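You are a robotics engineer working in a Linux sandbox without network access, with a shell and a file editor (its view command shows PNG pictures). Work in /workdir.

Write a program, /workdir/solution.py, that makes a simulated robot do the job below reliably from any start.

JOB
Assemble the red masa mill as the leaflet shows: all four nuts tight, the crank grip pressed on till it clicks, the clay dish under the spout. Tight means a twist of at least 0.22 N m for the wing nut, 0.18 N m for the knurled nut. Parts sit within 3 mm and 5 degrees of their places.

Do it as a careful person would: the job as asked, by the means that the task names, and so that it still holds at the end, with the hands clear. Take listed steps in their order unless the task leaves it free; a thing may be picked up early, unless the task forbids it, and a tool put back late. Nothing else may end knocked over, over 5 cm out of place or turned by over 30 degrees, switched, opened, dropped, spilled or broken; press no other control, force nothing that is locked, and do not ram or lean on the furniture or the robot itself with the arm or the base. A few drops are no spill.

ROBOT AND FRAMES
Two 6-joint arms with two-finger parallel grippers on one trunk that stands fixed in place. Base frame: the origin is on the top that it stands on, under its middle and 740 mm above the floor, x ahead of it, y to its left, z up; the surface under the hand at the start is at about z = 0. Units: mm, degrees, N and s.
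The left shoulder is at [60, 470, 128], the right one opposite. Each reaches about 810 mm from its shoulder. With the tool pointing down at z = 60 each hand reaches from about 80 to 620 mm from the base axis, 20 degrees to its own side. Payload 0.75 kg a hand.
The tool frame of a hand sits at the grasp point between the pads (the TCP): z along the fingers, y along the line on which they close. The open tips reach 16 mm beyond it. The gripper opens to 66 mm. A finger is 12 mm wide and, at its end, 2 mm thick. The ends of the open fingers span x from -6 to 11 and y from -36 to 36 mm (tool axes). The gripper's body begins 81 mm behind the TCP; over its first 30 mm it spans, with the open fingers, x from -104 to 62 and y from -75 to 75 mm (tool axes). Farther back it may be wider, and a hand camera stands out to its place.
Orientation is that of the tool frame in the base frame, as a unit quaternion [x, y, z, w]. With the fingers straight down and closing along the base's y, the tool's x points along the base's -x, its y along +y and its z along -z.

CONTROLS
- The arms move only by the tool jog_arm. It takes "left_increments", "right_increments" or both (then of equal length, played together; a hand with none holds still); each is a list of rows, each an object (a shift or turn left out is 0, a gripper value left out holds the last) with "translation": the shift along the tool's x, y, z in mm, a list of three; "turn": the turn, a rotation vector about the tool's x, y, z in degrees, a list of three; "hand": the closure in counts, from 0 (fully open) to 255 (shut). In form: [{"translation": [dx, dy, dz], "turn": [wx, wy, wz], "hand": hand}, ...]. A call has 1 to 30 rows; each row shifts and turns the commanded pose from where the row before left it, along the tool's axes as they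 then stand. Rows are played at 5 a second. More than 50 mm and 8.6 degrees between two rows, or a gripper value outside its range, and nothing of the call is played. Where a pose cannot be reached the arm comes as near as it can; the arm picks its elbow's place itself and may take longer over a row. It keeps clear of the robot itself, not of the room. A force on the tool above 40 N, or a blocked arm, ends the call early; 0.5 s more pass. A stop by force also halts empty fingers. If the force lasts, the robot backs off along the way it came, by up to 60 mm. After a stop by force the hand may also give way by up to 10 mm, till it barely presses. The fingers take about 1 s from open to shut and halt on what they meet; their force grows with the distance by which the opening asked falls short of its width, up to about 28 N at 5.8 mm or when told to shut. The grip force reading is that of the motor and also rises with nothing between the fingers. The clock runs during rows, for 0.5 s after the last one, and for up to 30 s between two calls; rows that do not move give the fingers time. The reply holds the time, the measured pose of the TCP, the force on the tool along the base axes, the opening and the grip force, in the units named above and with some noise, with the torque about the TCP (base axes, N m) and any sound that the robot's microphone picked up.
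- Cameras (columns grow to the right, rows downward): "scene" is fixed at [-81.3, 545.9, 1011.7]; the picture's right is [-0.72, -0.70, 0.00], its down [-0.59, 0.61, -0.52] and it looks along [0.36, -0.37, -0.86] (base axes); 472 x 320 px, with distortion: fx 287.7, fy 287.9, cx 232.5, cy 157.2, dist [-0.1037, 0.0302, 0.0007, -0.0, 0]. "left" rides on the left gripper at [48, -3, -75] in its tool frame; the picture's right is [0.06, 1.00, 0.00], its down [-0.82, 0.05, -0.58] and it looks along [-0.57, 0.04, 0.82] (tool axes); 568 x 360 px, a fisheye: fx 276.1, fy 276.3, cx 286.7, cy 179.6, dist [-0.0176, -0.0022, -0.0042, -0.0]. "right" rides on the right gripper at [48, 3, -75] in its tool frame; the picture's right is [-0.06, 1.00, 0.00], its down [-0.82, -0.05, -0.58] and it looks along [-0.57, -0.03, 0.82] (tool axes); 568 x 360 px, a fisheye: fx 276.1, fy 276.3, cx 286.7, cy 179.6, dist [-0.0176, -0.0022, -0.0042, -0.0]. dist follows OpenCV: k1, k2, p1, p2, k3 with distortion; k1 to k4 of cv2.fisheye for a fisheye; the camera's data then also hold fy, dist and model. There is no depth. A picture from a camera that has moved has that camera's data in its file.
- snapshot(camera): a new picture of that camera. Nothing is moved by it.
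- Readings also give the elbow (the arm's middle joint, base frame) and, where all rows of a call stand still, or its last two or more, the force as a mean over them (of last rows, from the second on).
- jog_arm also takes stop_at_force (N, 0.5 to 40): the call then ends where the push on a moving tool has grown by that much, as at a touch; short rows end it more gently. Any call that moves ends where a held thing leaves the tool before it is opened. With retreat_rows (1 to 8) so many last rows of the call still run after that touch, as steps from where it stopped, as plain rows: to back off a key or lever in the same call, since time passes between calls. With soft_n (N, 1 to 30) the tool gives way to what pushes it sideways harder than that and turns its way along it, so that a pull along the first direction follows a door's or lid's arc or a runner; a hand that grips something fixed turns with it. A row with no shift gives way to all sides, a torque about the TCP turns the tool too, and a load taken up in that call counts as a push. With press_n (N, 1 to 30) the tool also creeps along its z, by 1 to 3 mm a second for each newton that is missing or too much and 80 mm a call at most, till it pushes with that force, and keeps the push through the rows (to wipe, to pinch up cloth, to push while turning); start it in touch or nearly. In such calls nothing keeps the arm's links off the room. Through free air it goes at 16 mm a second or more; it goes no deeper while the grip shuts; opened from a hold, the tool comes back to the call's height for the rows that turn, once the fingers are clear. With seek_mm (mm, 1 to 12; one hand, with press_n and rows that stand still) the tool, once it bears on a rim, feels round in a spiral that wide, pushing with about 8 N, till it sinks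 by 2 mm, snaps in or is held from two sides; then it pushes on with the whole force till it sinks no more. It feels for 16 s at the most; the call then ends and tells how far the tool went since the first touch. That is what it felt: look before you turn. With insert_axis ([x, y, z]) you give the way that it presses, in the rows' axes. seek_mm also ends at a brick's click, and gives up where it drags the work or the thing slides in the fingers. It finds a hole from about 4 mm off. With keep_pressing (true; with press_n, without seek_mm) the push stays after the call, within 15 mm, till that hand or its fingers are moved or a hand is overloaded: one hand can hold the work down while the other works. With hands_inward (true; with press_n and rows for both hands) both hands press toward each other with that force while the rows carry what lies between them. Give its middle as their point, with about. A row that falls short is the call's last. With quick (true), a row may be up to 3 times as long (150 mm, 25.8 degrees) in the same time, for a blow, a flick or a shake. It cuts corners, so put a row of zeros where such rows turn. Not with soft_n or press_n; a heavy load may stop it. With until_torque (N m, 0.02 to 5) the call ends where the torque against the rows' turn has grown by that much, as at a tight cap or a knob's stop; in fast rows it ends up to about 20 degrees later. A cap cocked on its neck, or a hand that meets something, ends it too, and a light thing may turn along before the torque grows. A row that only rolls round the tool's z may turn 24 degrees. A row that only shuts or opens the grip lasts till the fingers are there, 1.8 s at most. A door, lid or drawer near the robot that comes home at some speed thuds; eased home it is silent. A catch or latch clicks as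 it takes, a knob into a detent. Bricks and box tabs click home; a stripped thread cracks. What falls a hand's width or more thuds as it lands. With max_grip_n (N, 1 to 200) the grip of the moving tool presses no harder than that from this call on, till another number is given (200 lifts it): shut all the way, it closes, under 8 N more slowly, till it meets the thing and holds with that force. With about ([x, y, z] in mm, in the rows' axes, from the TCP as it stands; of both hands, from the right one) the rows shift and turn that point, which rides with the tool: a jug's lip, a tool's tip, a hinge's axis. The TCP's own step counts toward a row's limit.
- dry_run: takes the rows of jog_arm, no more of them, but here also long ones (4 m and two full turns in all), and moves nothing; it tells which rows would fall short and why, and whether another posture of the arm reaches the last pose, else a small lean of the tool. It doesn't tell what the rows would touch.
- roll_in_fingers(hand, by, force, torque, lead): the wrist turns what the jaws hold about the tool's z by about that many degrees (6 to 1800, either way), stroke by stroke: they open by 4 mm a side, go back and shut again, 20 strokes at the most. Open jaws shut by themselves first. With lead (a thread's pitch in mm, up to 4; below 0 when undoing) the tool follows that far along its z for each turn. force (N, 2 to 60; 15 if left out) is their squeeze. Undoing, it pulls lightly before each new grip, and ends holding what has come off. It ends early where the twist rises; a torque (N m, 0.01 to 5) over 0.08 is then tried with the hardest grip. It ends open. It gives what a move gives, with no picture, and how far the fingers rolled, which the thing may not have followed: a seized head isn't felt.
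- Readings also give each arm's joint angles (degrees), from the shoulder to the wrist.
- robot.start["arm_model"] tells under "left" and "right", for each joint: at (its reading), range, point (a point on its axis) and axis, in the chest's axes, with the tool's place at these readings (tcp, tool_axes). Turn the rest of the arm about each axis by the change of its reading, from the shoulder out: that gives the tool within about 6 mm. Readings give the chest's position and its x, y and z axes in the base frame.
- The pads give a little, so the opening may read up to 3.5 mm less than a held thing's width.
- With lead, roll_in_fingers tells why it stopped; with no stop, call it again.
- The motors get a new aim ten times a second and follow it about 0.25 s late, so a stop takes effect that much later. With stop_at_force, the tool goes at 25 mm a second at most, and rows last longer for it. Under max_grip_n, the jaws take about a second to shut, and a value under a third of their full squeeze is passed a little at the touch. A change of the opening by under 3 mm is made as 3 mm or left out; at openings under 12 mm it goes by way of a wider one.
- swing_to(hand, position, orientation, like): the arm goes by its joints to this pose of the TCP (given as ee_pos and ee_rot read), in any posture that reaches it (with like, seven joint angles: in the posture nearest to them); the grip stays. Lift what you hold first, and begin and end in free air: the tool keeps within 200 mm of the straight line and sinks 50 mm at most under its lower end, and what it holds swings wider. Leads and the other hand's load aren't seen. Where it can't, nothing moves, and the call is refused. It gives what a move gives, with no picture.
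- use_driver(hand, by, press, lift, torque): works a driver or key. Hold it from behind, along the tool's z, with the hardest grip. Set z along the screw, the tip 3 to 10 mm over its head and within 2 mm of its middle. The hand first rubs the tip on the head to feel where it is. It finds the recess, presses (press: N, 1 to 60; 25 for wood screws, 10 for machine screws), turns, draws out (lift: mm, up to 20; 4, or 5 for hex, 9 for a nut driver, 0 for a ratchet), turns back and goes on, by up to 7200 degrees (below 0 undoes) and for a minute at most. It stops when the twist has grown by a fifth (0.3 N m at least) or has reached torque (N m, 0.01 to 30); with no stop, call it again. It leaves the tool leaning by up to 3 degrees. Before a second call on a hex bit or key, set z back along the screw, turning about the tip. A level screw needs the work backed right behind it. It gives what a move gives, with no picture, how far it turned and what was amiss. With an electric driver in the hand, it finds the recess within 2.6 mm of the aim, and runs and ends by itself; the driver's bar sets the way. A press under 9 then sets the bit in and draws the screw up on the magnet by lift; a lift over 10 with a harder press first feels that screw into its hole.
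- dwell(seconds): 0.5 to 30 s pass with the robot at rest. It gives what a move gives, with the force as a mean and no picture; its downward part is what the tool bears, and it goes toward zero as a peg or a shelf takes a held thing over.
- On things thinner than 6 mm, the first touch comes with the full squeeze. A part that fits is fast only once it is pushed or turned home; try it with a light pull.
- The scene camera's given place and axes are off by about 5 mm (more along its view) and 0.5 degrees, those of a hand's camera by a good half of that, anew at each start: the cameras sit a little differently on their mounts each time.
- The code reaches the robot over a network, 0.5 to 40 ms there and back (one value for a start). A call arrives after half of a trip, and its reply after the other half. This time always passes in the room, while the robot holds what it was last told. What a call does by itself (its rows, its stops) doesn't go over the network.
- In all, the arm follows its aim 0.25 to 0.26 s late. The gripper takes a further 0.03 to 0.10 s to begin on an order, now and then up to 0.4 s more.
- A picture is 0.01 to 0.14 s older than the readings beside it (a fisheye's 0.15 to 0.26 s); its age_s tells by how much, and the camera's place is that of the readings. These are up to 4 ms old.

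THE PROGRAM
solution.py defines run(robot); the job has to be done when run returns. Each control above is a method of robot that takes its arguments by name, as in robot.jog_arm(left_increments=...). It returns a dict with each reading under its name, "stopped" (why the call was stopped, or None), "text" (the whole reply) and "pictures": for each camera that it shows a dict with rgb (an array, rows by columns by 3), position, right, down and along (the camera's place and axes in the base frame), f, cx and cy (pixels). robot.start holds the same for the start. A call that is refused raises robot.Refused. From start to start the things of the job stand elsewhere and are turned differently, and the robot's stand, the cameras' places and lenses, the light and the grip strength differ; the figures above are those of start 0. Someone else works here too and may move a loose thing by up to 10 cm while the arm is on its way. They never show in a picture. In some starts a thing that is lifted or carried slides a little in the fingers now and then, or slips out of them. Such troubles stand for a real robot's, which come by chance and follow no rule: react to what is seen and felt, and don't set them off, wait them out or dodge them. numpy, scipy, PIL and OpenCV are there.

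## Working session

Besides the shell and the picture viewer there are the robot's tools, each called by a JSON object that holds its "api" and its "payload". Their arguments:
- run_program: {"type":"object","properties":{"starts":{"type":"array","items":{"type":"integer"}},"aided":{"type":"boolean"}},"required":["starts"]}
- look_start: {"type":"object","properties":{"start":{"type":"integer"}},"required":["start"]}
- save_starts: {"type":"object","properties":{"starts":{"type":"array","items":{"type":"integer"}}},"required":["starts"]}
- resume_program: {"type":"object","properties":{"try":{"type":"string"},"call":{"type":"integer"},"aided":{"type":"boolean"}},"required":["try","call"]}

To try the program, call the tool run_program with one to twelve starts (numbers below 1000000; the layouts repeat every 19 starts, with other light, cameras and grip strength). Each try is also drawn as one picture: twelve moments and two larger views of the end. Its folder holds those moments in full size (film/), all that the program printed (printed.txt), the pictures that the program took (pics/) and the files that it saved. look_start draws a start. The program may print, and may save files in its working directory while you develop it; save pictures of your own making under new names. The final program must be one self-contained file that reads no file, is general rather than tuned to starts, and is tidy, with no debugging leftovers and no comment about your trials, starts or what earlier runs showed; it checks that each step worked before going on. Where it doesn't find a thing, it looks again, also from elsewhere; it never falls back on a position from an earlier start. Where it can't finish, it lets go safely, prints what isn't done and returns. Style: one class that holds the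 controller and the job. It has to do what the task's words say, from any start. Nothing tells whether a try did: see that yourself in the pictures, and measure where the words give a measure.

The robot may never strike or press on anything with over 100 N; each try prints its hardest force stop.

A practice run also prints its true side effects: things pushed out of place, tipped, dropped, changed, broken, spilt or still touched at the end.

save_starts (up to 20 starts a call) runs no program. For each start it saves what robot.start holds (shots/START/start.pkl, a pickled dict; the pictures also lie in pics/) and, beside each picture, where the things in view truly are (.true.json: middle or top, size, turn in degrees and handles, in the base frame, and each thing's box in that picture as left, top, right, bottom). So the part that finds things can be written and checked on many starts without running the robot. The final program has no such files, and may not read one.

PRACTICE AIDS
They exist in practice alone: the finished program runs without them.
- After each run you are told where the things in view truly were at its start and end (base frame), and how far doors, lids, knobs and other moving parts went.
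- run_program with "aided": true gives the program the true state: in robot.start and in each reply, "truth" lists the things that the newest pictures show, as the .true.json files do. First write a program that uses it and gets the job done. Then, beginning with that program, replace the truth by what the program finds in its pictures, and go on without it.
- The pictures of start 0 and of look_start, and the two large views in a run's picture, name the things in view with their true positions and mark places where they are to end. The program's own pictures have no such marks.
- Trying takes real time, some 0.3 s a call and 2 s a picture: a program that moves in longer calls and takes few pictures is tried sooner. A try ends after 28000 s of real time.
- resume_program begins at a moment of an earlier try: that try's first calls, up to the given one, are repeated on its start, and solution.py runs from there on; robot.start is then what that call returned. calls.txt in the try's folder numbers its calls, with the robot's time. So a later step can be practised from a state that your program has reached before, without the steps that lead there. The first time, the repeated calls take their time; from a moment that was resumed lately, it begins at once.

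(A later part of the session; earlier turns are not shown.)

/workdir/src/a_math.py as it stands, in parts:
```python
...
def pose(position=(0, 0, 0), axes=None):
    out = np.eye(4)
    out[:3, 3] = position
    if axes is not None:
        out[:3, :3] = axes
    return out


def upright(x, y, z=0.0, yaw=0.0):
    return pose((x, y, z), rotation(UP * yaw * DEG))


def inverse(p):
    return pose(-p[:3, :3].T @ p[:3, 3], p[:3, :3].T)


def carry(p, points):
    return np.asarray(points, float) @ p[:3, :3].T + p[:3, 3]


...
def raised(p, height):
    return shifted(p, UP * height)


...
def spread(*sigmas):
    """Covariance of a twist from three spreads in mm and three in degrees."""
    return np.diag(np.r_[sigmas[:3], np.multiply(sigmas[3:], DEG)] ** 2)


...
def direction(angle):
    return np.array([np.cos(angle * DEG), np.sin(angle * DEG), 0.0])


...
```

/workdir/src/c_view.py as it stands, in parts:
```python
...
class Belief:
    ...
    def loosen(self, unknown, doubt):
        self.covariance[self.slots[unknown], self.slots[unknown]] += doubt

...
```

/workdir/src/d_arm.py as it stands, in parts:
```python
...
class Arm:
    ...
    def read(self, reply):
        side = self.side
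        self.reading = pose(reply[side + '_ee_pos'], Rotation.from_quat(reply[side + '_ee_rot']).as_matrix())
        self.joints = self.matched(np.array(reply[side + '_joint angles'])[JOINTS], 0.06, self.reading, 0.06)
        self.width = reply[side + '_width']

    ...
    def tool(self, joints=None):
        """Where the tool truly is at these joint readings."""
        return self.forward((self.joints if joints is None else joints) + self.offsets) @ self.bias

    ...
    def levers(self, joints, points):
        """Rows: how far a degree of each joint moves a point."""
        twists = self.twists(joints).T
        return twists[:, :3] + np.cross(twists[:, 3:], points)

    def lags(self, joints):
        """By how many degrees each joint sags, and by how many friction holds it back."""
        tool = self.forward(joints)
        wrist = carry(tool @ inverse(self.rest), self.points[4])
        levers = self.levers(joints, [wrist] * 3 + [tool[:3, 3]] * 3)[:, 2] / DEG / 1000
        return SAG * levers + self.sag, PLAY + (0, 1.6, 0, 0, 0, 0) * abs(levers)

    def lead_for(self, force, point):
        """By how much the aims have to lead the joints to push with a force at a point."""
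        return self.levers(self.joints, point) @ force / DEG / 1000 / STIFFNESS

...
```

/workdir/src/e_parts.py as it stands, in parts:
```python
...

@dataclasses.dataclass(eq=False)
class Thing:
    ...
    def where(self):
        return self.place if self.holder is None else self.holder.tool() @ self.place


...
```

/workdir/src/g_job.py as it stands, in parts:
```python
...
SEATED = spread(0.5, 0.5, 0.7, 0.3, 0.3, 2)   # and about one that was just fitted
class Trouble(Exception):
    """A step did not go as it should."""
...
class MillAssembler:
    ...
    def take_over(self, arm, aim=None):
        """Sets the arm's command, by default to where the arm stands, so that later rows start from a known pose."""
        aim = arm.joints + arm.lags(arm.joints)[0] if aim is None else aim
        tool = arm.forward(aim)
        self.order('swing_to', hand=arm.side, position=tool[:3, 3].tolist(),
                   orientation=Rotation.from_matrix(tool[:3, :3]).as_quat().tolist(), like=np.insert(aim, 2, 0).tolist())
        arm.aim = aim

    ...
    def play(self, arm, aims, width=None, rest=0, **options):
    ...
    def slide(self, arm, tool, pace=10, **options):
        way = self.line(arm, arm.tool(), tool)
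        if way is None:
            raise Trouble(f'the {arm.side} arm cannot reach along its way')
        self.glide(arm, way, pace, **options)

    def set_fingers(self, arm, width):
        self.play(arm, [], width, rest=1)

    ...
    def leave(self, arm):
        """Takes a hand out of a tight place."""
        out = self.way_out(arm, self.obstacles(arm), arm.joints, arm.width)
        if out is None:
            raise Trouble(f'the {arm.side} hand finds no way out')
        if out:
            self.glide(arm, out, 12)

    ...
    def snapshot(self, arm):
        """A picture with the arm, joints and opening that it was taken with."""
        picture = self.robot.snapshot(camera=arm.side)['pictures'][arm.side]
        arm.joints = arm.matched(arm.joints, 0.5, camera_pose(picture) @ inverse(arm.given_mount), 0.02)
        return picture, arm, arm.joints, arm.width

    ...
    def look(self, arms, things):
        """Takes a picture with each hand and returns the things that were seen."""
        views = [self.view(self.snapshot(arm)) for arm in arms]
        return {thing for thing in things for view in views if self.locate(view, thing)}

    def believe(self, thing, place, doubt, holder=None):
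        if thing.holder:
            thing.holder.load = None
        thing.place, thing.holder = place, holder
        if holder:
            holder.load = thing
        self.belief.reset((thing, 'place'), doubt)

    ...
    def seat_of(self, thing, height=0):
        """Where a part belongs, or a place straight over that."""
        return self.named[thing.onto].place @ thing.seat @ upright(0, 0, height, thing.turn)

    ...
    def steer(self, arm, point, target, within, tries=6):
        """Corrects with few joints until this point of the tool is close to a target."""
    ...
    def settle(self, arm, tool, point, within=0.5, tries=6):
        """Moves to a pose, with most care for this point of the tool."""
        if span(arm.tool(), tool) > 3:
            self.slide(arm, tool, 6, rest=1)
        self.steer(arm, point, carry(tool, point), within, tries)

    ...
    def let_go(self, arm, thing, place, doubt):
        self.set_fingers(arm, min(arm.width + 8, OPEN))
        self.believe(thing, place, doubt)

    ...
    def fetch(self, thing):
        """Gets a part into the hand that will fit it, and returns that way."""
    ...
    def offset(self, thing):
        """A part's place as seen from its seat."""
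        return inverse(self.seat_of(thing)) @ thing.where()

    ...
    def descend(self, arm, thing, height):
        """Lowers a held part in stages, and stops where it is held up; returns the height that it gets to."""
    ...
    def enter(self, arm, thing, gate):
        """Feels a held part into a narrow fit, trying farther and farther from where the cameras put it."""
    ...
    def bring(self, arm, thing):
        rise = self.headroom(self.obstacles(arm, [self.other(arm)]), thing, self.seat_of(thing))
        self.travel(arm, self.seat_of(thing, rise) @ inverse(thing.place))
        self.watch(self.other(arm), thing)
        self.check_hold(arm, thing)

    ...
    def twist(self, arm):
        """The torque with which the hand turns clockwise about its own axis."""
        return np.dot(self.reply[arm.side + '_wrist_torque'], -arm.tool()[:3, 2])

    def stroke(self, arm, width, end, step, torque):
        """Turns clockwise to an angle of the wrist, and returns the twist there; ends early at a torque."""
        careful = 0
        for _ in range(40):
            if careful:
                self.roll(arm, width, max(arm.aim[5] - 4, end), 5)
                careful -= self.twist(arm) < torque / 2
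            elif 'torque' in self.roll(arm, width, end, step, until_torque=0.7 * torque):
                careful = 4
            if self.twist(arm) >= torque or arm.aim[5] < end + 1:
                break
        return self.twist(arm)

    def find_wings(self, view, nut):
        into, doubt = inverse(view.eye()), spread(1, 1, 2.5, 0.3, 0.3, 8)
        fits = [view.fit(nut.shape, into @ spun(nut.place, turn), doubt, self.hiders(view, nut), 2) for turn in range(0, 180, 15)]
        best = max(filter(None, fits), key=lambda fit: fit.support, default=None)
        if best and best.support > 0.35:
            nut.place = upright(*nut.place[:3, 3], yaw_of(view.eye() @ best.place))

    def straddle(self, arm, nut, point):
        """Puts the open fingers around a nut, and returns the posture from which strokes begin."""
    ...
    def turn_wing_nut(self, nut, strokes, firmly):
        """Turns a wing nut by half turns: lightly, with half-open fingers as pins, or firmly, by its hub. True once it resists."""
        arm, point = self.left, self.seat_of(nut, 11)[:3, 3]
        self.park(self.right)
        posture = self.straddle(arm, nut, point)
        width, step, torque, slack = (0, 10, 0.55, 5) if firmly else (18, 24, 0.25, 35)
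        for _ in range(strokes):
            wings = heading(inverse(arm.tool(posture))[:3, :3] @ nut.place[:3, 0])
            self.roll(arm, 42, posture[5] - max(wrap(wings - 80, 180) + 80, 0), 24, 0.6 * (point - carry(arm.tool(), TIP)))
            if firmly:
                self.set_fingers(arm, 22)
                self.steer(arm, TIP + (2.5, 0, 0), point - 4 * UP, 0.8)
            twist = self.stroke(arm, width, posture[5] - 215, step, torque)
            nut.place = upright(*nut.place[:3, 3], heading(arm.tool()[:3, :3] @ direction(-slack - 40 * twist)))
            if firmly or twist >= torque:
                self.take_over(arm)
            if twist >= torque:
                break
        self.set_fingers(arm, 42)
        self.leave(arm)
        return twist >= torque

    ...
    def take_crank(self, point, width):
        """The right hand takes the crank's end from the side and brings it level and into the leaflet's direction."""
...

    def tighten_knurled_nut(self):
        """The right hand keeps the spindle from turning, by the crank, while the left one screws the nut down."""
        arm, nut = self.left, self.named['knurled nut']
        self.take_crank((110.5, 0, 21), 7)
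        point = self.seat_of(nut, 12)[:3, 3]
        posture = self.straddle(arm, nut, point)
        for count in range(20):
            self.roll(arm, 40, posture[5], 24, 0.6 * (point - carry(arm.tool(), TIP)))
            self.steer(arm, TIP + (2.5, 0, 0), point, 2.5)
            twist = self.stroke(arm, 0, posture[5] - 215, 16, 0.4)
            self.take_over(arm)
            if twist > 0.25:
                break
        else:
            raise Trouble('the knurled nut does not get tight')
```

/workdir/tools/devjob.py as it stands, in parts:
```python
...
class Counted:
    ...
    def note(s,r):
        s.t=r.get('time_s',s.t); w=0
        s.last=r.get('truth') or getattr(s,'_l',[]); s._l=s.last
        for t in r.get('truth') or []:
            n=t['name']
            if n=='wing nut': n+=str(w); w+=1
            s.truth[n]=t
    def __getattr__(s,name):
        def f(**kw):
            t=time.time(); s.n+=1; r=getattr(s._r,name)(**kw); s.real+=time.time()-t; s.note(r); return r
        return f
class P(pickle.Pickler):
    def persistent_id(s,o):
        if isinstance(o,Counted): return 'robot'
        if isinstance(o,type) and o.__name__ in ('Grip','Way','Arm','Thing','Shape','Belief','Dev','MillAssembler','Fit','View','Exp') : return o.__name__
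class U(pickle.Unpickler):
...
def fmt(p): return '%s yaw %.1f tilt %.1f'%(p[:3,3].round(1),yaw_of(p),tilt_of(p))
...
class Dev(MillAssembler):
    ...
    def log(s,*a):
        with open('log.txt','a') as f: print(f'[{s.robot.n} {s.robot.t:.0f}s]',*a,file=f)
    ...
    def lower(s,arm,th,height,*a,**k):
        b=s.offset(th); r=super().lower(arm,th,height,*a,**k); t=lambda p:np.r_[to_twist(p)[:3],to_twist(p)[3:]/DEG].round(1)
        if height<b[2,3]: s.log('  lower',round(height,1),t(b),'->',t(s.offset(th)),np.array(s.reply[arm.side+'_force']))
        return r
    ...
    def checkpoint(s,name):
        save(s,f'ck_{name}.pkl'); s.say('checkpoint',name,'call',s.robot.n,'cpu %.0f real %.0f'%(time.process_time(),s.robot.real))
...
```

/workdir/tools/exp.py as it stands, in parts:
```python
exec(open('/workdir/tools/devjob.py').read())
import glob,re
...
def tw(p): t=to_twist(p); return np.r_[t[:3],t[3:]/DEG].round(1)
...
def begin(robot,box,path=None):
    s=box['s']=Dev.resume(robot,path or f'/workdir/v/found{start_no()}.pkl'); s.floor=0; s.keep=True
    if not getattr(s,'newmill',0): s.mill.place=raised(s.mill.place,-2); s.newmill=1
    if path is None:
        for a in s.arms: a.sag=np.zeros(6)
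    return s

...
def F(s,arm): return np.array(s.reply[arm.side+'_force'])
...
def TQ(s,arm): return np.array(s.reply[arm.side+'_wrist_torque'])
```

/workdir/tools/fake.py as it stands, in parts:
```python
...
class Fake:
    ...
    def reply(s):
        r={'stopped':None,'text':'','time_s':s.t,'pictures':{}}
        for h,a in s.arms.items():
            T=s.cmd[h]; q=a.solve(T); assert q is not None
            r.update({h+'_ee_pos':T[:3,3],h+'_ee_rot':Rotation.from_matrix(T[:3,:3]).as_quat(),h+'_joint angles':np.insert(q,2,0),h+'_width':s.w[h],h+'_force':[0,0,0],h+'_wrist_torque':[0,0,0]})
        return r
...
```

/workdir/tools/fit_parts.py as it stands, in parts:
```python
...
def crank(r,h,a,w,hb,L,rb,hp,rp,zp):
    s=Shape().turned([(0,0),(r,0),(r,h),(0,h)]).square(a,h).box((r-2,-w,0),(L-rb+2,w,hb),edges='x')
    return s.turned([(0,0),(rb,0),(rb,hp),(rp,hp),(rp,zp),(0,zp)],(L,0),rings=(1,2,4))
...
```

View /workdir/start0/pics/000_scene.png

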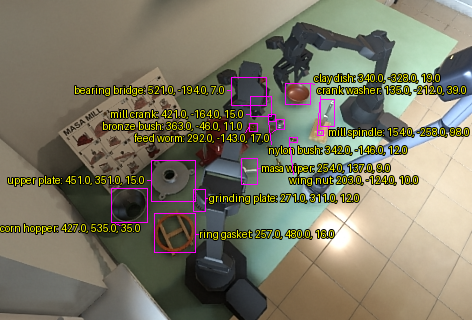

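```bash
cd /workdir; python3 - <<'E'
import re
p='src/g_job.py'; s=open(p).read()
a=s.index("    def stroke(self"); b=s.index("    def find_wings")
s=s[:a]+'''    def stroke(self, arm, width, end, step, torque):
        """Turns clockwise to an angle of the wrist and returns the highest twist; ends early at a torque or a slip."""
        careful, peak = 0, 0
        for _ in range(40):
            if careful:
                self.roll(arm, width, max(arm.aim[5] - 4, end), 5)
                careful -= self.twist(arm) < torque / 2
            elif 'torque' in self.roll(arm, width, end, step, until_torque=0.7 * torque):
                careful = 5
            peak = max(peak, self.twist(arm))
            if peak >= torque or self.twist(arm) < peak - 0.15 or arm.aim[5] < end + 1:
                break
        return peak

'''+s[b:]
s=s.replace("direction(-slack - 40 * twist)","direction(-slack - 40 * self.twist(arm))")
a=s.index("    def tighten_knurled_nut")
s=s[:a]+'''    def tighten_knurled_nut(self):
        """The right hand keeps the spindle from turning, by the crank, while the left one screws the nut down."""
        arm, nut, twists = self.left, self.named['knurled nut'], [0, 0]
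        self.take_crank((110.5, 0, 21), 7)
        posture = self.straddle(arm, nut, self.seat_of(nut, 12)[:3, 3])
        while min(twists[-2:]) < 0.27 and len(twists) < 22:
            point = self.seat_of(nut, max(12 - len(twists) / 2, 7))[:3, 3]
            self.roll(arm, 40, posture[5], 24, 0.6 * (point - carry(arm.tool(), TIP)))
            self.steer(arm, TIP + (2.5, 0, 0), point, 2)
            twists.append(self.stroke(arm, 0, posture[5] - 215, 16, 0.33))
            self.take_over(arm)
        self.set_fingers(arm, 40)
        self.leave(arm)
        self.set_fingers(self.right, 21)
        self.leave(self.right)
        if min(twists[-2:]) < 0.27:
            raise Trouble('the knurled nut does not get tight')
        self.believe(nut, self.seat_of(nut), SEATED)
'''
open(p,'w').write(s)
E
cat > solution.py <<'E'
exec(open('/workdir/tools/exp.py').read(),globals())
@guard
def run(robot,box):
    s=begin(robot,box,'/workdir/runs/042_start4/ck_knurled_nut.pkl')
    L,R=s.arms; cur=s.named['knurled nut']
    roll=s.roll
    def r(arm,w,end,step,*a,**k):
        x=roll(arm,w,end,step,*a,**k); f=F(s,arm); T=s.twist(arm); fr=F(s,R)
        t=''
        if w==0:
            z=s.robot.snapshot(camera='right')['truth']; t=[(y['yaw'],y['tilt'],y['foot_top_z'][0]) for y in z if y['name'] in('knurled nut','mill crank')]
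        s.log('roll',w,round(end),x[25:50],'q6 %.1f lag %.1f T %.2f w %.1f'%(arm.joints[5],(arm.aim-arm.joints)[5],T,arm.width),f,carry(inverse(upright(*s.seat_of(cur)[:3,3]))@arm.tool(),(0,0,12)).round(1),fr,t); return x
    s.roll=r
    s.tighten_knurled_nut()
    del s.roll; s.checkpoint('knurled_tight')
    for t in s.robot.snapshot(camera='right')['truth']: print(t['name'],t['centre'],t['yaw'],t['tilt'],t['foot_top_z'])
    th=s.named['crank grip']; crank=s.named['crank']
    s.belief.loosen((crank,'place'),spread(.3,.3,.5,.5,.5,5))
    print(s.look(s.arms,[crank]),fmt(crank.place))
    way=s.fetch(th); arm=way.arm
    s.bring(arm,th); print(fmt(crank.place))
    s.checkpoint('grip_over')
E
```

```text
(no output)
```

{"api": "resume_program", "payload": {"try": "042_start4", "call": 1088, "aided": true}}

```text
start 4: the program ran to its end; ended at 1757 s after 111 calls; force stops 0; side effects: mill grip is still touched; picture: runs/044_start4/film.png
truly, at the start (base frame, mm): bronze bush middle [342.0, -54.0, 11.0], turned -79.0 degrees; mill spindle middle [166.0, -300.0, 98.0], turned -64.0 degrees; masa wiper middle [247.0, 170.0, 9.0], turned -13.0 degrees; grinding plate middle [284.0, 328.0, 12.0], turned -93.0 degrees; corn hopper middle [456.0, 579.0, 35.0], turned -81.0 degrees; feed worm middle [304.0, -121.0, 17.0], turned -96.0 degrees; ring gasket middle [243.0, 505.0, 16.0], turned -89.0 degrees; upper plate middle [452.0, 352.0, 15.0], turned -90.0 degrees; bearing bridge middle [616.0, -201.0, 7.0], turned -98.0 degrees; nylon bush middle [363.0, -104.0, 12.0], turned -92.0 degrees; mill crank middle [490.0, -90.0, 15.0], turned -96.0 degrees; crank washer middle [144.0, -256.0, 39.0], turned -64.0 degrees; clay dish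 middle [340.0, -288.0, 19.0], turned -94.0 degrees; wing nut middle [187.0, -24.0, 10.0], turned -51.0 degrees; wing nut middle [130.0, -29.0, 10.0], turned -34.0 degrees; wing nut middle [226.0, -111.0, 10.0], turned -18.0 degrees
truly, at the end (base frame, mm): mill spindle middle [395.0, 89.0, 140.0], turned 79.0 degrees; grinding plate middle [395.0, 90.0, 93.0], turned 168.0 degrees; corn hopper middle [394.0, 90.0, 139.0], turned 161.0 degrees; feed worm middle [396.0, 90.0, 122.0], turned -102.0 degrees; upper plate middle [389.0, 79.0, 109.0], turned 149.0 degrees; bearing bridge middle [396.0, 90.0, 187.0], turned -90.0 degrees; nylon bush middle [395.0, 89.0, 192.0], turned -124.0 degrees; mill crank middle [391.0, 35.0, 219.0], turned -94.0 degrees; crank washer middle [395.0, 89.0, 220.0], turned 86.0 degrees; clay dish middle [340.0, -288.0, 19.0], turned -94.0 degrees; wing nut middle [351.0, 165.0, 113.0], turned -164.0 degrees; wing nut middle [351.0, 15.0, 113.0], turned 95.0 degrees; wing nut middle [482.0, 90.0, 113.0], turned -161.0 degrees; knurled nut middle [395.0, 89.0, 230.0], turned -125.0 degrees; crank grip middle [387.0, -20.0, 267.0], turned -140.0 degrees; spindle block middle [156.0, -279.0, 19.0], turned -64.0 degrees
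9],
       [  0.  ,   0.  ,   0.  ,   1.  ]]), width=7), Grip(cost=9.5, tool=array([[ -0.  ,  -1.  ,   0.  , 110.5 ],
       [ -0.71,   0.  ,   0.71,  -5.44],
       [ -0.71,   0.  ,  -0.71,  29.89],
       [  0.  ,   0.  ,   0.  ,   1.  ]]), width=7), Grip(cost=9.5, tool=array([[  0.35,  -0.87,  -0.35, 113.22],
       [ -0.61,  -0.5 ,   0.61,  -4.72],
       [ -0.71,   0.  ,  -0.71,  29.89],
       [  0.  ,   0.  ,   0.  ,   1.  ]]), width=7), Grip(cost=9.5, tool=array([[  0.61,  -0.5 ,  -0.61, 115.22],
       [ -0.35,  -0.87,   0.35,  -2.72],
       [ -0.71,   0.  ,  -0.71,  29.89],
       [  0.  ,   0.  ,   0.  ,   1.  ]]), width=7), Grip(cost=9.5, tool=array([[  0.71,  -0.  ,  -0.71, 115.94],
       [ -0.  ,  -1.  ,   0.  ,  -0.  ],
       [ -0.71,   0.  ,  -0.71,  29.89],
       [  0.  ,   0.  ,   0.  ,   1.  ]]), width=7), Grip(cost=9.5, tool=array([[  0.61,   0.5 ,  -0.61, 115.22],
       [  0.35,  -0.87,  -0.35,   2.72],
       [ -0.71,   0.  ,  -0.71,  29.89],
       [  0.  ,   0.  ,   0.  ,   1.  ]]), width=7), Grip(cost=9.5, tool=array([[  0.35,   0.87,  -0.35, 113.22],
       [  0.61,  -0.5 ,  -0.61,   4.72],
       [ -0.71,   0.  ,  -0.71,  29.89],
       [  0.  ,   0.  ,   0.  ,   1.  ]]), width=7), Grip(cost=9.5, tool=array([[  0.  ,   1.  ,  -0.  , 110.5 ],
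       [  0.71,  -0.  ,  -0.71,   5.44],
       [ -0.71,   0.  ,  -0.71,  29.89],
       [  0.  ,   0.  ,   0.  ,   1.  ]]), width=7), Grip(cost=9.5, tool=array([[ -0.35,   0.87,   0.35, 107.78],
       [  0.61,   0.5 ,  -0.61,   4.72],
       [ -0.71,   0.  ,  -0.71,  29.89],
       [  0.  ,   0.  ,   0.  ,   1.  ]]), width=7), Grip(cost=9.5, tool=array([[ -0.61,   0.5 ,   0.61, 105.78],
       [  0.35,   0.87,  -0.35,   2.72],
       [ -0.71,   0.  ,  -0.71,  29.89],
       [  0.  ,   0.  ,   0.  ,   1.  ]]), width=7)], onto='spindle', seat=array([[  1. ,   0. ,   0. ,   0. ],
       [  0. ,   1. ,   0. ,   0. ],
       [  0. ,   0. ,   1. , 155.7],
       [  0. ,   0. ,   0. ,   1. ]]), turns=(0, 90, 180, 270), gates=(26.3, 10.7), perch=0, drop=0, rest=0, stand=None, place=array([[ -0.07,   1.  ,  -0.01, 394.52],
       [ -1.  ,  -0.07,  -0.  ,  92.66],
       [ -0.  ,   0.01,   1.  , 203.77],
       [  0.  ,   0.  ,   0.  ,   1.  ]]), holder=None, turn=np.float64(180.0), seated=True)} [394.5  92.7 203.8] yaw -93.7 tilt 0.7
[96 1730s] crank grip [301.   4.] l 3.7 30@-15 -> 30@-48 drop 0.0 
[394.7  92.8 203.2] yaw -93.8 tilt 0.8
[111 1757s] checkpoint grip_over call 111 cpu 7 real 619
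```

```bash
cd /workdir; cut -c1-200 runs/044_start4/printed.txt | head -18; grep -n "roll 0\|fit\|held" runs/044_start4/log.txt | cut -c1-230 | tail -42; sed -i 's/@dataclasses.dataclass(eq=False)/@dataclasses.dataclass(eq=False, repr=False)/' src/e_parts.py
```

```text
[93 1730s] checkpoint knurled_tight call 93 cpu 4 real 583
mill spindle [395.0, 89.0, 140.0] 79.0 0 [49.0, 231.0]
grinding plate [395.0, 90.0, 93.0] 168.0 0 [81.0, 105.0]
corn hopper [394.0, 90.0, 139.0] 161.0 0 [104.0, 174.0]
feed worm [396.0, 90.0, 122.0] -102.0 0 [105.0, 139.0]
upper plate [389.0, 79.0, 109.0] 149.0 0 [94.0, 124.0]
bearing bridge [396.0, 90.0, 187.0] -90.0 0 [180.0, 194.0]
nylon bush [395.0, 89.0, 192.0] -124.0 0 [180.0, 204.0]
mill crank [391.0, 35.0, 219.0] -94.0 0 [203.0, 234.0]
crank washer [395.0, 89.0, 220.0] 86.0 0 [218.0, 221.0]
clay dish [340.0, -288.0, 19.0] -94.0 0 [0.0, 39.0]
wing nut [351.0, 165.0, 113.0] -164.0 0 [104.0, 123.0]
wing nut [351.0, 15.0, 113.0] 95.0 0 [104.0, 123.0]
wing nut [482.0, 90.0, 113.0] -161.0 0 [104.0, 123.0]
knurled nut [395.0, 89.0, 230.0] -125.0 0 [221.0, 238.0]
crank grip [302.0, 1.0, 21.0] -106.0 0 [0.0, 42.0]
leaflet [644.0, 350.0, 133.0] -90.0 0 [0.0, 265.0]
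{Thing(name='crank', shape=<<run_path>.Shape object at 0x7fb55e7ffee0>, colour=((0.13, 0.07, 0), (0.07, 0.09, 0.4)), period=360, grips=[Grip(cost=0.0, tool=array([[-1. ,  0. ,  0. , 30.3],
1:[4 1600s] fit 4 r mill OK sup 0.62 n 165 sur 1.8 d [-1.5  0.6  0.6  0.   0.2 -0. ] dist 378
2:[4 1600s] fit 4 r crank OK sup 0.48 n 266 sur 1.7 d [ 0.2 -1.   0.9  0.9 -1.  -0. ] dist 221
4:[16 1617s] fit 16 l mill OK sup 0.53 n 276 sur 0.3 d [-0.  -0.3  0.1 -0.   0.  -0. ] dist 350
7:[22 1626s] roll 0 -165  q6 -164.1 lag -0.9 T 0.07 w 25.9 [-12.4  13.2  -0.3] [-0.3  1.1  9. ] [-0.4 -1.9 -0.9] [(-91.0, 2, 204.0), (39.0, 1, 226.0)]
10:[27 1635s] roll 0 -165  q6 -164.6 lag -0.4 T 0.06 w 25.5 [-2.6  2.   3. ] [ 2.  -0.1  8.1] [ 0.5 -1.  -1.8] [(-91.0, 2, 206.0), (-178.0, 1, 226.0)]
13:[31 1643s] roll 0 -165  q6 -164.4 lag -0.6 T 0.07 w 25.5 [-2.7  2.6 -0.3] [0.8 0.1 9.4] [ 0.3  0.5 -1.5] [(-91.0, 2, 207.0), (-33.0, 1, 225.0)]
16:[35 1650s] roll 0 -165  q6 -164.4 lag -0.6 T 0.05 w 25.5 [ 0.4 -2.2  0.6] [-0.3 -0.1  9.4] [-1.  -0.5 -2.1] [(-90.0, 3, 207.0), (111.0, 1, 225.0)]
19:[40 1659s] roll 0 -165  q6 -164.4 lag -0.6 T 0.02 w 25.9 [-7.6  6.9  3. ] [ 1.  -0.3  9.7] [ 0.  -1.1 -0.1] [(-91.0, 4, 205.0), (-106.0, 1, 224.0)]
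22:[45 1668s] roll 0 -165  q6 -164.4 lag -0.6 T 0.03 w 25.9 [-5.2  3.   4.1] [0.9 0.1 5.5] [ 0.5 -1.1 -1.4] [(-91.0, 4, 205.0), (39.0, 1, 223.0)]
25:[52 1679s] roll 0 -165  q6 -164.1 lag -0.9 T 0.09 w 25.5 [-3.1  3.3 -5.7] [ 1.5  0.2 11.5] [-0.3 -0.7 -0.3] [(-91.0, 4, 207.0), (-177.0, 1, 226.0)]
28:[58 1688s] roll 0 -165  q6 -163.9 lag -1.1 T 0.16 w 25.5 [-1.2  2.   0.5] [1.8 1.4 7.3] [-0.6  1.  -4.4] [(-93.0, 4, 204.0), (-31.0, 1, 223.0)]
31:[63 1699s] roll 0 -165  q6 -164.0 lag -1.0 T 0.17 w 25.5 [-6.   8.3 -0.2] [2.8 1.2 9.4] [-2.  -2.6 -6.4] [(-93.0, 3, 205.0), (114.0, 1, 223.0)]
34:[67 1709s] roll 0 -165  q6 -164.2 lag -0.8 T 0.15 w 25.5 [ 1.3 -2.4  0.7] [2.4 1.8 9.5] [-1.4  0.5 -3. ] [(-92.0, 1, 209.0), (-102.0, 1, 226.0)]
39:[72 1714s] roll 0 -165 nd): the torque grew by t q6 32.0 lag -0.5 T 0.06 w 25.9 [-2.3  3.8 -0.4] [1.7 2.  8.2] [-0.4  0.4 -0.4] [(-93.0, 1, 209.0), (-120.0, 1, 226.0)]
40:[74 1716s] roll 0 28  q6 28.3 lag -0.8 T 0.18 w 25.9 [-1.4  3.   0.4] [1.6 2.1 8.3] [-1.5 -0.6 -0.5] [(-93.0, 1, 209.0), (-123.0, 1, 226.0)]
41:[76 1716s] roll 0 24  q6 25.4 lag -1.8 T 0.41 w 25.9 [-2.4  1.3  0.4] [1.8 2.3 8.5] [-3.9 -1.9  1. ] [(-93.0, 1, 209.0), (-126.0, 1, 226.0)]
46:[82 1722s] roll 0 -165 nd): the torque grew by t q6 28.7 lag -0.4 T 0.10 w 26.2 [-1.8  3.8  0.1] [4.5 1.3 6.4] [ 0.3  0.3 -0.2] [(-94.0, 1, 207.0), (-119.0, 1, 224.0)]
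47:[84 1723s] roll 0 24  q6 24.9 lag -0.5 T 0.09 w 26.2 [-0.7  3.2  0.7] [4.7 1.1 5.9] [ 0.5 -1.1  0. ] [(-94.0, 1, 206.0), (-123.0, 1, 223.0)]
48:[86 1724s] roll 0 20  q6 21.7 lag -1.3 T 0.29 w 26.2 [-1.3  2.7  0. ] [4.8 0.9 5.6] [-3.  -2.1 -1.6] [(-94.0, 1, 206.0), (-126.0, 1, 223.0)]
49:[88 1725s] roll 0 16  q6 18.3 lag -2.0 T 0.38 w 26.6 [ 0.8 -0.5  2.7] [5.1 1.  5.3] [-3.3 -1.9 -1.4] [(-94.0, 1, 206.0), (-127.0, 1, 223.0)]
51:[96 1730s] fit 95 l crank OK sup 0.62 n 251 sur 1.2 d [-0.1  0.3  0.6  0.9 -0.5 -4. ] dist 143
52:[96 1730s] fit 96 r crank OK sup 0.46 n 247 sur 3.1 d [ 1.1 -0.1 -1.5  0.5  0.4 -0.3] dist 210
53:[100 1741s] fit 100 l crank grip OK sup 0.61 n 162 sur 0.4 d [ 0.3 -0.2 -0.  -0.3 -0.1  0. ] dist 151
54:[106 1748s] fit 106 l crank grip OK sup 0.46 n 156 sur 1.5 d [-0.1  0.1 -0.4  1.9  2.5 -0. ] dist 109
55:[106 1748s] held 24.1 [-1.   0.1 -0.6  1.5  2.5  0. ]
56:[111 1757s] fit 110 l mill hidden
57:[111 1757s] fit 111 r mill OK sup 0.40 n 146 sur 0.7 d [ 0.7 -0.2 -0.   0.  -0.   0. ] dist 432
58:[111 1757s] fit 110 l crank OK sup 0.43 n 178 sur 2.3 d [-0.7 -1.  -1.3 -0.1  0.2 -0.1] dist 138
59:[111 1757s] fit 111 r crank OK sup 0.57 n 156 sur 1.7 d [ 0.3  0.5 -0.5 -0.1  0.2  0.1] dist 310
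60:[111 1757s] fit 110 l crank grip OK sup 0.52 n 156 sur 0.9 d [-0.1  0.2  0.  -0.5  0.   0.2] dist 109
61:[111 1757s] fit 111 r crank grip OK sup 0.61 n 88 sur 2.3 d [-1.9  0.4  0.4  0.  -0.4  0. ] dist 195
```

```bash
cd /workdir; ls runs/044_start4/pics | tail -8; ls runs/044_start4/fits | tail; cat tools/mont.py tools/crop.py
```

```text
1265_left.json
1265_left.png
1271_left.json
1271_left.png
1275_left.json
1275_left.png
1276_right.json
1276_right.png
0016_mill.jpg
0095_crank.jpg
0096_crank.jpg
0100_crank_grip.jpg
0106_crank_grip.jpg
0110_crank.jpg
0110_crank_grip.jpg
0111_crank.jpg
0111_crank_grip.jpg
0111_mill.jpg
import sys, cv2, numpy as np
# usage: mont.py dst cols scale files...
dst=sys.argv[1]; cols=int(sys.argv[2]); s=float(sys.argv[3]); fs=sys.argv[4:]
ims=[]
for f in fs:
    im=cv2.imread(f); im=cv2.resize(im,None,fx=s,fy=s,interpolation=cv2.INTER_CUBIC if s>1 else cv2.INTER_AREA)
    cv2.putText(im,'/'.join(f.split('/')[-3:]).replace('pics/','').replace('.png',''),(4,14),0,0.5,(0,255,255),1)
    ims.append(im)
h=max(i.shape[0] for i in ims); w=max(i.shape[1] for i in ims)
rows=(len(ims)+cols-1)//cols
out=np.zeros((rows*h,cols*w,3),np.uint8)
for k,i in enumerate(ims): out[(k//cols)*h:(k//cols)*h+i.shape[0],(k%cols)*w:(k%cols)*w+i.shape[1]]=i
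cv2.imwrite(dst,out)
import sys, cv2, numpy as np
# crop.py dst cols size gain  file:x:y:half ...   (square crops with pixel ticks)
dst=sys.argv[1]; cols=int(sys.argv[2]); size=int(sys.argv[3]); gain=float(sys.argv[4]); out=[]
for a in sys.argv[5:]:
    f,x,y,h=a.split(':'); x,y,h=int(x),int(y),int(h); im=cv2.imread(f); s=size/(2*h)
    M=np.array([[s,0,-(x-h)*s],[0,s,-(y-h)*s]]); im=cv2.warpAffine(im,M,(size,size),flags=cv2.INTER_CUBIC)
    im=(255*(im/255.)**(1/gain)).astype(np.uint8)
    st=10 if h<=60 else 20 if h<130 else 50
    for u in range((x-h)//st*st+st,x+h,st): cv2.line(im,(int((u-x+h)*s),0),(int((u-x+h)*s),6),(0,255,255)); cv2.putText(im,str(u),(int((u-x+h)*s)-12,18),0,0.35,(0,255,255))
    for v in range((y-h)//st*st+st,y+h,st): cv2.line(im,(0,int((v-y+h)*s)),(6,int((v-y+h)*s)),(0,255,255)); cv2.putText(im,str(v),(8,int((v-y+h)*s)+4),0,0.35,(0,255,255))
    cv2.putText(im,f.split('/')[-1][:-4],(size-90,size-6),0,0.45,(255,255,0)); out.append(im)
while len(out)%cols: out.append(out[0]*0)
cv2.imwrite(dst,np.vstack([np.hstack(out[i:i+cols]) for i in range(0,len(out),cols)]))
```

```bash
cd /workdir; python3 tools/mont.py v/a.png 2 1.3 runs/044_start4/pics/1275_left.png runs/044_start4/pics/1276_right.png; python3 tools/mont.py v/b.png 4 0.9 runs/044_start4/fits/011[01]_crank*.jpg; python3 -c "
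import cv2,numpy as np
a=cv2.imread('/workdir/v/a.png');b=cv2.imread('/workdir/v/b.png');w=max(a.shape[1],b.shape[1])
cv2.imwrite('/workdir/v/a.png',np.vstack([np.pad(i,((0,0),(0,w-i.shape[1]),(0,0))) for i in (a,b)]))"
```

```text
(no output)
```

View /workdir/v/a.png

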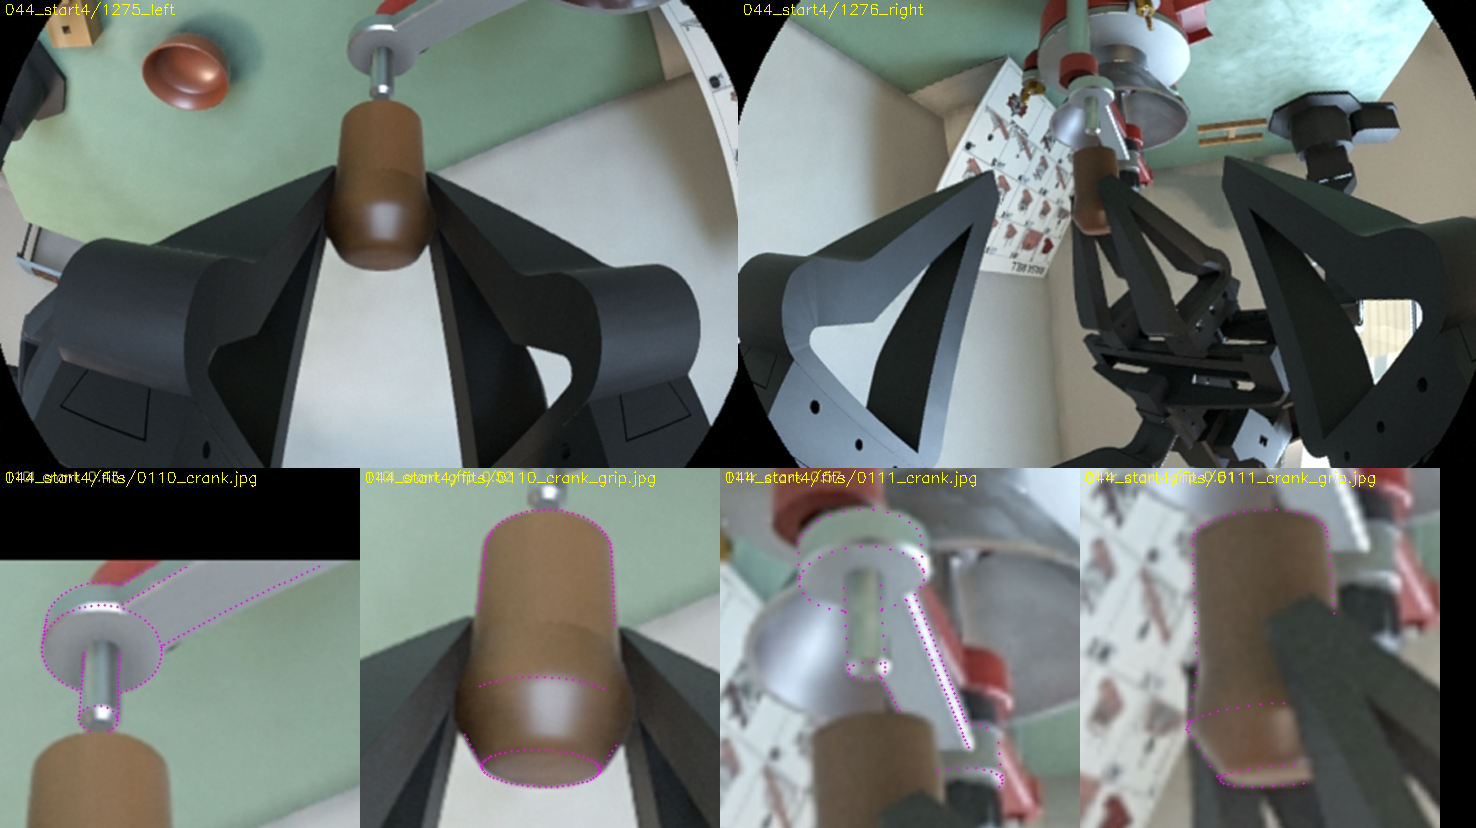

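```bash
cd /workdir; tail -2 runs/044_start4/calls.txt | cut -c1-150
cat > solution.py <<'E'
exec(open('/workdir/tools/exp.py').read(),globals())
@guard
def run(robot,box):
    s=begin(robot,box,'/workdir/runs/044_start4/ck_grip_over.pkl')
    L,R=s.arms; th=s.named['crank grip']; arm=th.holder
    def t(): return [(y['centre'],y['yaw'],y['tilt'],y['foot_top_z']) for y in s.robot.snapshot(camera='right')['truth'] if y['name'] in('crank grip','mill crank')]
    s.enter(arm,th,20.6); print(t())
    s.descend(arm,th,-2); print(t())
    s.checkpoint('grip_on')
    at=arm.tool(); q=arm.joints
    aim0=arm.aim.copy()
    for f in (5,10,15,20,25,30):
        p=th.where()[:3,3]+UP*20
        try: s.play(arm,[aim0+arm.lead_for(-UP*f,p)],rest=2)
        except Trouble as e: print(e)
        print(f,F(s,arm),tw(s.offset(th)),t(),[l for l in s.reply['text'].split('\n') if 'sound' in l or 'click' in l],flush=True)
        if 'click' in s.reply['text']: break
    print(s.reply.keys())
E
```

```text
1198 1756.9 s snapshot
1199 1757.0 s snapshot
```

{"api": "resume_program", "payload": {"try": "044_start4", "call": 1199, "aided": true}}

```text
start 4: the program ran to its end; ended at 1774 s after 24 calls; force stops 0; side effects: mill grip is still touched; picture: runs/045_start4/film.png
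truly, at the start (base frame, mm): bronze bush middle [342.0, -54.0, 11.0], turned -79.0 degrees; mill spindle middle [166.0, -300.0, 98.0], turned -64.0 degrees; masa wiper middle [247.0, 170.0, 9.0], turned -13.0 degrees; grinding plate middle [284.0, 328.0, 12.0], turned -93.0 degrees; corn hopper middle [456.0, 579.0, 35.0], turned -81.0 degrees; feed worm middle [304.0, -121.0, 17.0], turned -96.0 degrees; ring gasket middle [243.0, 505.0, 16.0], turned -89.0 degrees; upper plate middle [452.0, 352.0, 15.0], turned -90.0 degrees; bearing bridge middle [616.0, -201.0, 7.0], turned -98.0 degrees; nylon bush middle [363.0, -104.0, 12.0], turned -92.0 degrees; mill crank middle [490.0, -90.0, 15.0], turned -96.0 degrees; crank washer middle [144.0, -256.0, 39.0], turned -64.0 degrees; clay dish middle [340.0, -288.0, 19.0], turned -94.0 degrees; wing nut middle [187.0, -24.0, 10.0], turned -51.0 degrees; wing nut middle [130.0, -29.0, 10.0], turned -34.0 degrees; wing nut middle [226.0, -111.0, 10.0], turned -18.0 degrees
truly, at the end (base frame, mm): mill spindle middle [396.0, 90.0, 140.0], turned 69.0 degrees; grinding plate middle [395.0, 91.0, 93.0], turned 162.0 degrees; corn hopper middle [394.0, 90.0, 139.0], turned 161.0 degrees; feed worm middle [396.0, 90.0, 122.0], turned -109.0 degrees; upper plate middle [389.0, 79.0, 109.0], turned 149.0 degrees; bearing bridge middle [395.0, 90.0, 187.0], turned -90.0 degrees; nylon bush middle [396.0, 89.0, 192.0], turned -131.0 degrees; mill crank middle [381.0, 36.0, 217.0], turned -106.0 degrees; crank washer middle [396.0, 88.0, 220.0], turned 75.0 degrees; clay dish middle [340.0, -288.0, 19.0], turned -94.0 degrees; wing nut middle [351.0, 165.0, 113.0], turned -164.0 degrees; wing nut middle [351.0, 15.0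, 113.0], turned 95.0 degrees; wing nut middle [482.0, 90.0, 113.0], turned -161.0 degrees; knurled nut middle [396.0, 88.0, 230.0], turned -134.0 degrees; crank grip middle [366.0, -18.0, 230.0], turned -145.0 degrees; spindle block middle [156.0, -279.0, 19.0], turned -64.0 degrees
[8 1764s]  gate 20.6 moves 6 [-0.6 -0.2 15.6 -0.  -0.2 -0.1]
[([391.0, 34.0, 219.0], -95.0, 1, [203.0, 234.0]), ([386.0, -21.0, 248.0], -140.0, 3, [226.0, 270.0])]
[11 1766s]  down -2 [ 0.7  0.2  1.3 -0.  -0.3 -0.1] [3.1, -5.3, 3.7]
[([392.0, 34.0, 218.0], -94.0, 1, [203.0, 234.0]), ([387.0, -22.0, 233.0], -140.0, 3, [212.0, 255.0])]
[12 1766s] checkpoint grip_on call 12 cpu 2 real 29
5 [-1.1 -2.1  3. ] [-4.3 -1.8  0.1 -0.3  0.2 -0.1] [([389.0, 34.0, 218.0], -97.0, 1, [202.0, 234.0]), ([382.0, -20.0, 233.0], -140.0, 2, [211.0, 254.0])] []
10 [-1.  -4.2  5.9] [-7.9 -3.3 -0.5 -0.3  1.  -0.2] [([387.0, 35.0, 218.0], -99.0, 1, [201.0, 235.0]), ([379.0, -20.0, 232.0], -140.0, 1, [210.0, 253.0])] []
15 [ 2.  -9.2 13.5] [-9.5 -4.3 -1.8 -0.5  1.3 -0.3] [([386.0, 35.0, 218.0], -100.0, 2, [201.0, 235.0]), ([377.0, -20.0, 231.0], -140.0, 1, [210.0, 252.0])] []
20 [  0.5 -11.1  17.7] [-13.8  -6.   -4.1  -0.4   2.3  -0.6] [([385.0, 35.0, 218.0], -102.0, 2, [201.0, 235.0]), ([373.0, -19.0, 230.0], -142.0, 1, [209.0, 251.0])] []
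25 [  0.5 -10.2  19.5] [-16.3  -6.3  -7.1   0.    2.9  -0.8] [([384.0, 35.0, 218.0], -103.0, 2, [200.0, 235.0]), ([371.0, -19.0, 230.0], -143.0, 1, [209.0, 251.0])] []
30 [-1.8 -9.  19.4] [-22.5  -8.  -10.5   0.1   4.2  -0.9] [([381.0, 36.0, 217.0], -106.0, 2, [200.0, 235.0]), ([366.0, -18.0, 230.0], -145.0, 1, [209.0, 251.0])] []
dict_keys(['stopped', 'text', 'time_s', 'left_ee_pos', 'left_ee_rot', 'left_force', 'left_mean force', 'left_wrist_torque', 'left_width', 'left_grasp_force', 'left_joint angles', 'left_elbow', 'right_ee_pos', 'right_ee_rot', 'right_force', 'right_mean force', 'right_wrist_torque', 'right_width', 'right_grasp_force', 'right_joint angles', 'right_elbow', "left joints allow a turn about the tool's z of", 'chest position', 'chest axes', 'head pan, tilt', 'truth', 'pictures'])
```

```bash
cd /workdir; cut -c1-330 runs/045_start4/log.txt; tail -26 runs/045_start4/calls.txt | cut -c1-200
```

```text
[3 1758s] fit 2 l mill hidden
[3 1758s] fit 3 r mill OK sup 0.46 n 130 sur 0.2 d [ 0.  0. -0.  0.  0.  0.] dist 433
[3 1758s] fit 2 l crank OK sup 0.40 n 185 sur 0.7 d [ 0.3 -0.2 -0.2  0.  -0.   0. ] dist 132
[3 1758s] fit 3 r crank OK sup 0.58 n 140 sur 0.9 d [ 0.1  0.2 -0.2 -0.1  0.1  0.1] dist 310
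[3 1758s] fit 2 l crank grip OK sup 0.53 n 156 sur 1.1 d [ 0.7 -0.1 -0.3 -0.5  0.7  0.2] dist 109
[3 1758s] fit 3 r crank grip OK sup 0.60 n 87 sur 1.6 d [-0.3 -0.  -0.6  0.  -0.3 -0. ] dist 197
[8 1764s]   lower 13.6 [-0.3  0.3 24.7 -0.1 -0.1  0.2] -> [-0.6 -0.2 15.6 -0.  -0.2 -0.1] [ 3.1 -5.1  1.9]
[10 1765s]   lower 6.8 [-0.6 -0.2 15.6 -0.  -0.2 -0.1] -> [ 0.2  0.2  8.4 -0.  -0.   0.1] [ 4.1 -4.4  3.3]
[11 1766s]   lower -2.0 [ 0.2  0.2  8.4 -0.  -0.   0.1] -> [ 0.7  0.2  1.3 -0.  -0.3 -0.1] [ 3.1 -5.3  3.7]
1198 1756.9 s snapshot
1199 1757.0 s snapshot
1200 1758.5 s jog_arm
1201 1758.5 s snapshot
1202 1758.5 s snapshot
1203 1759.8 s jog_arm
1204 1761.0 s jog_arm
1205 1761.9 s jog_arm
1206 1762.8 s jog_arm
1207 1764.2 s jog_arm
1208 1764.2 s snapshot
1209 1765.4 s jog_arm
1210 1766.5 s jog_arm
1211 1766.6 s snapshot
1212 1767.8 s jog_arm
1213 1767.8 s snapshot
1214 1768.9 s jog_arm
1215 1769.0 s snapshot
1216 1770.1 s jog_arm
1217 1770.2 s snapshot
1218 1771.3 s jog_arm
1219 1771.3 s snapshot
1220 1772.5 s jog_arm
1221 1772.5 s snapshot
1222 1773.7 s jog_arm
1223 1773.7 s snapshot
```

```bash
cd /workdir; ls runs/045_start4/pics/*.png | tail -9; python3 tools/crop.py v/a.png 4 380 1.4 $(for f in $(ls runs/045_start4/pics/*right.png | tail -8); do echo $f:275:100:55; done)
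```

```text
runs/045_start4/pics/1280_right.png
runs/045_start4/pics/1287_right.png
runs/045_start4/pics/1290_right.png
runs/045_start4/pics/1292_right.png
runs/045_start4/pics/1294_right.png
runs/045_start4/pics/1296_right.png
runs/045_start4/pics/1298_right.png
runs/045_start4/pics/1300_right.png
runs/045_start4/pics/1302_right.png
```

View /workdir/v/a.png

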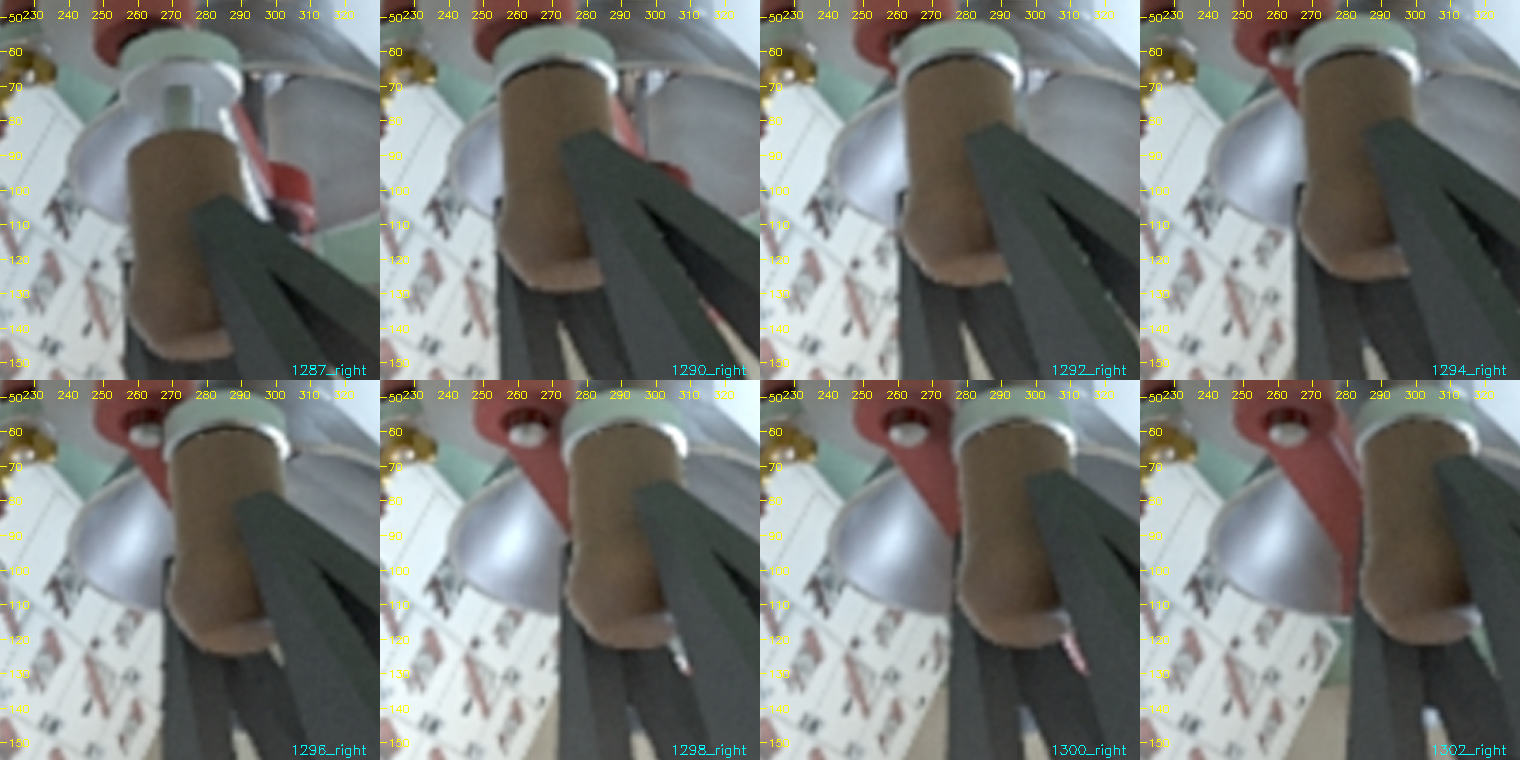

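```bash
cd /workdir; python3 - <<'E'
p='tools/devjob.py'; s=open(p).read()
s=s.replace("s.note(r); return r\n","s.note(r)\n            for l in r.get('text','').split('\\n'):\n                if any(w in l.lower() for w in ('sound','click','thud','crack','heard','microph')): print(f'[{s.n} {s.t:.0f}s] SOUND',name,l[:200],[k for k in r if not k.startswith(('left','right','chest','head','text','pictures','truth','time_s','stopped'))],flush=True)\n            return r\n")
open(p,'w').write(s)
E
cat > solution.py <<'E'
exec(open('/workdir/tools/exp.py').read(),globals())
@guard
def run(robot,box):
    s=begin(robot,box,'/workdir/runs/045_start4/ck_grip_on.pkl')
    L,R=s.arms; th=s.named['crank grip']; arm=th.holder
    def t(): return [(y['centre'],y['yaw'],y['tilt'],y['foot_top_z']) for y in s.robot.snapshot(camera='right')['truth'] if y['name'] in('crank grip','mill crank')]
    s.let_go(arm,th,s.seat_of(th),SEATED)
    tip=np.array([9,0,16.]); top=s.seat_of(th,42)[:3,3]
    tool=pose(top,arm.tool()[:3,:3])@pose(-tip)
    s.slide(arm,raised(tool,10)); s.set_fingers(arm,0); s.settle(arm,raised(tool,4),tip,1)
    s.checkpoint('over_top'); print(t())
    s.take_over(arm); D=[]
    for f in range(16):
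        at=carry(arm.tool(),tip); J=arm.levers(arm.joints,at).T*(1,1,1,0,1,0)
        aim=arm.aim+arm.lead_for(-UP*4,at)+0.7*np.linalg.pinv(J)@((top-at)*(1,1,0))
        s.play(arm,[aim],rest=2)
        tau=arm.twists(arm.joints).T@np.r_[F(s,arm)*0,F(s,arm)]*0
        tw_=arm.twists(arm.joints); p=arm.reading[:3,3]
        tau=(arm.levers(arm.joints,p)@F(s,arm)/1000+tw_[3:].T@TQ(s,arm))/DEG
        print(f,F(s,arm),carry(arm.tool(),tip)-top,'lag',arm.aim-arm.joints-arm.lags(arm.joints)[0],'tau',-tau,t(),flush=True)
        if 'click' in s.reply['text'] or F(s,arm)[2]>33: break
    print(s.reply['text'])
E
```

```text
(no output)
```

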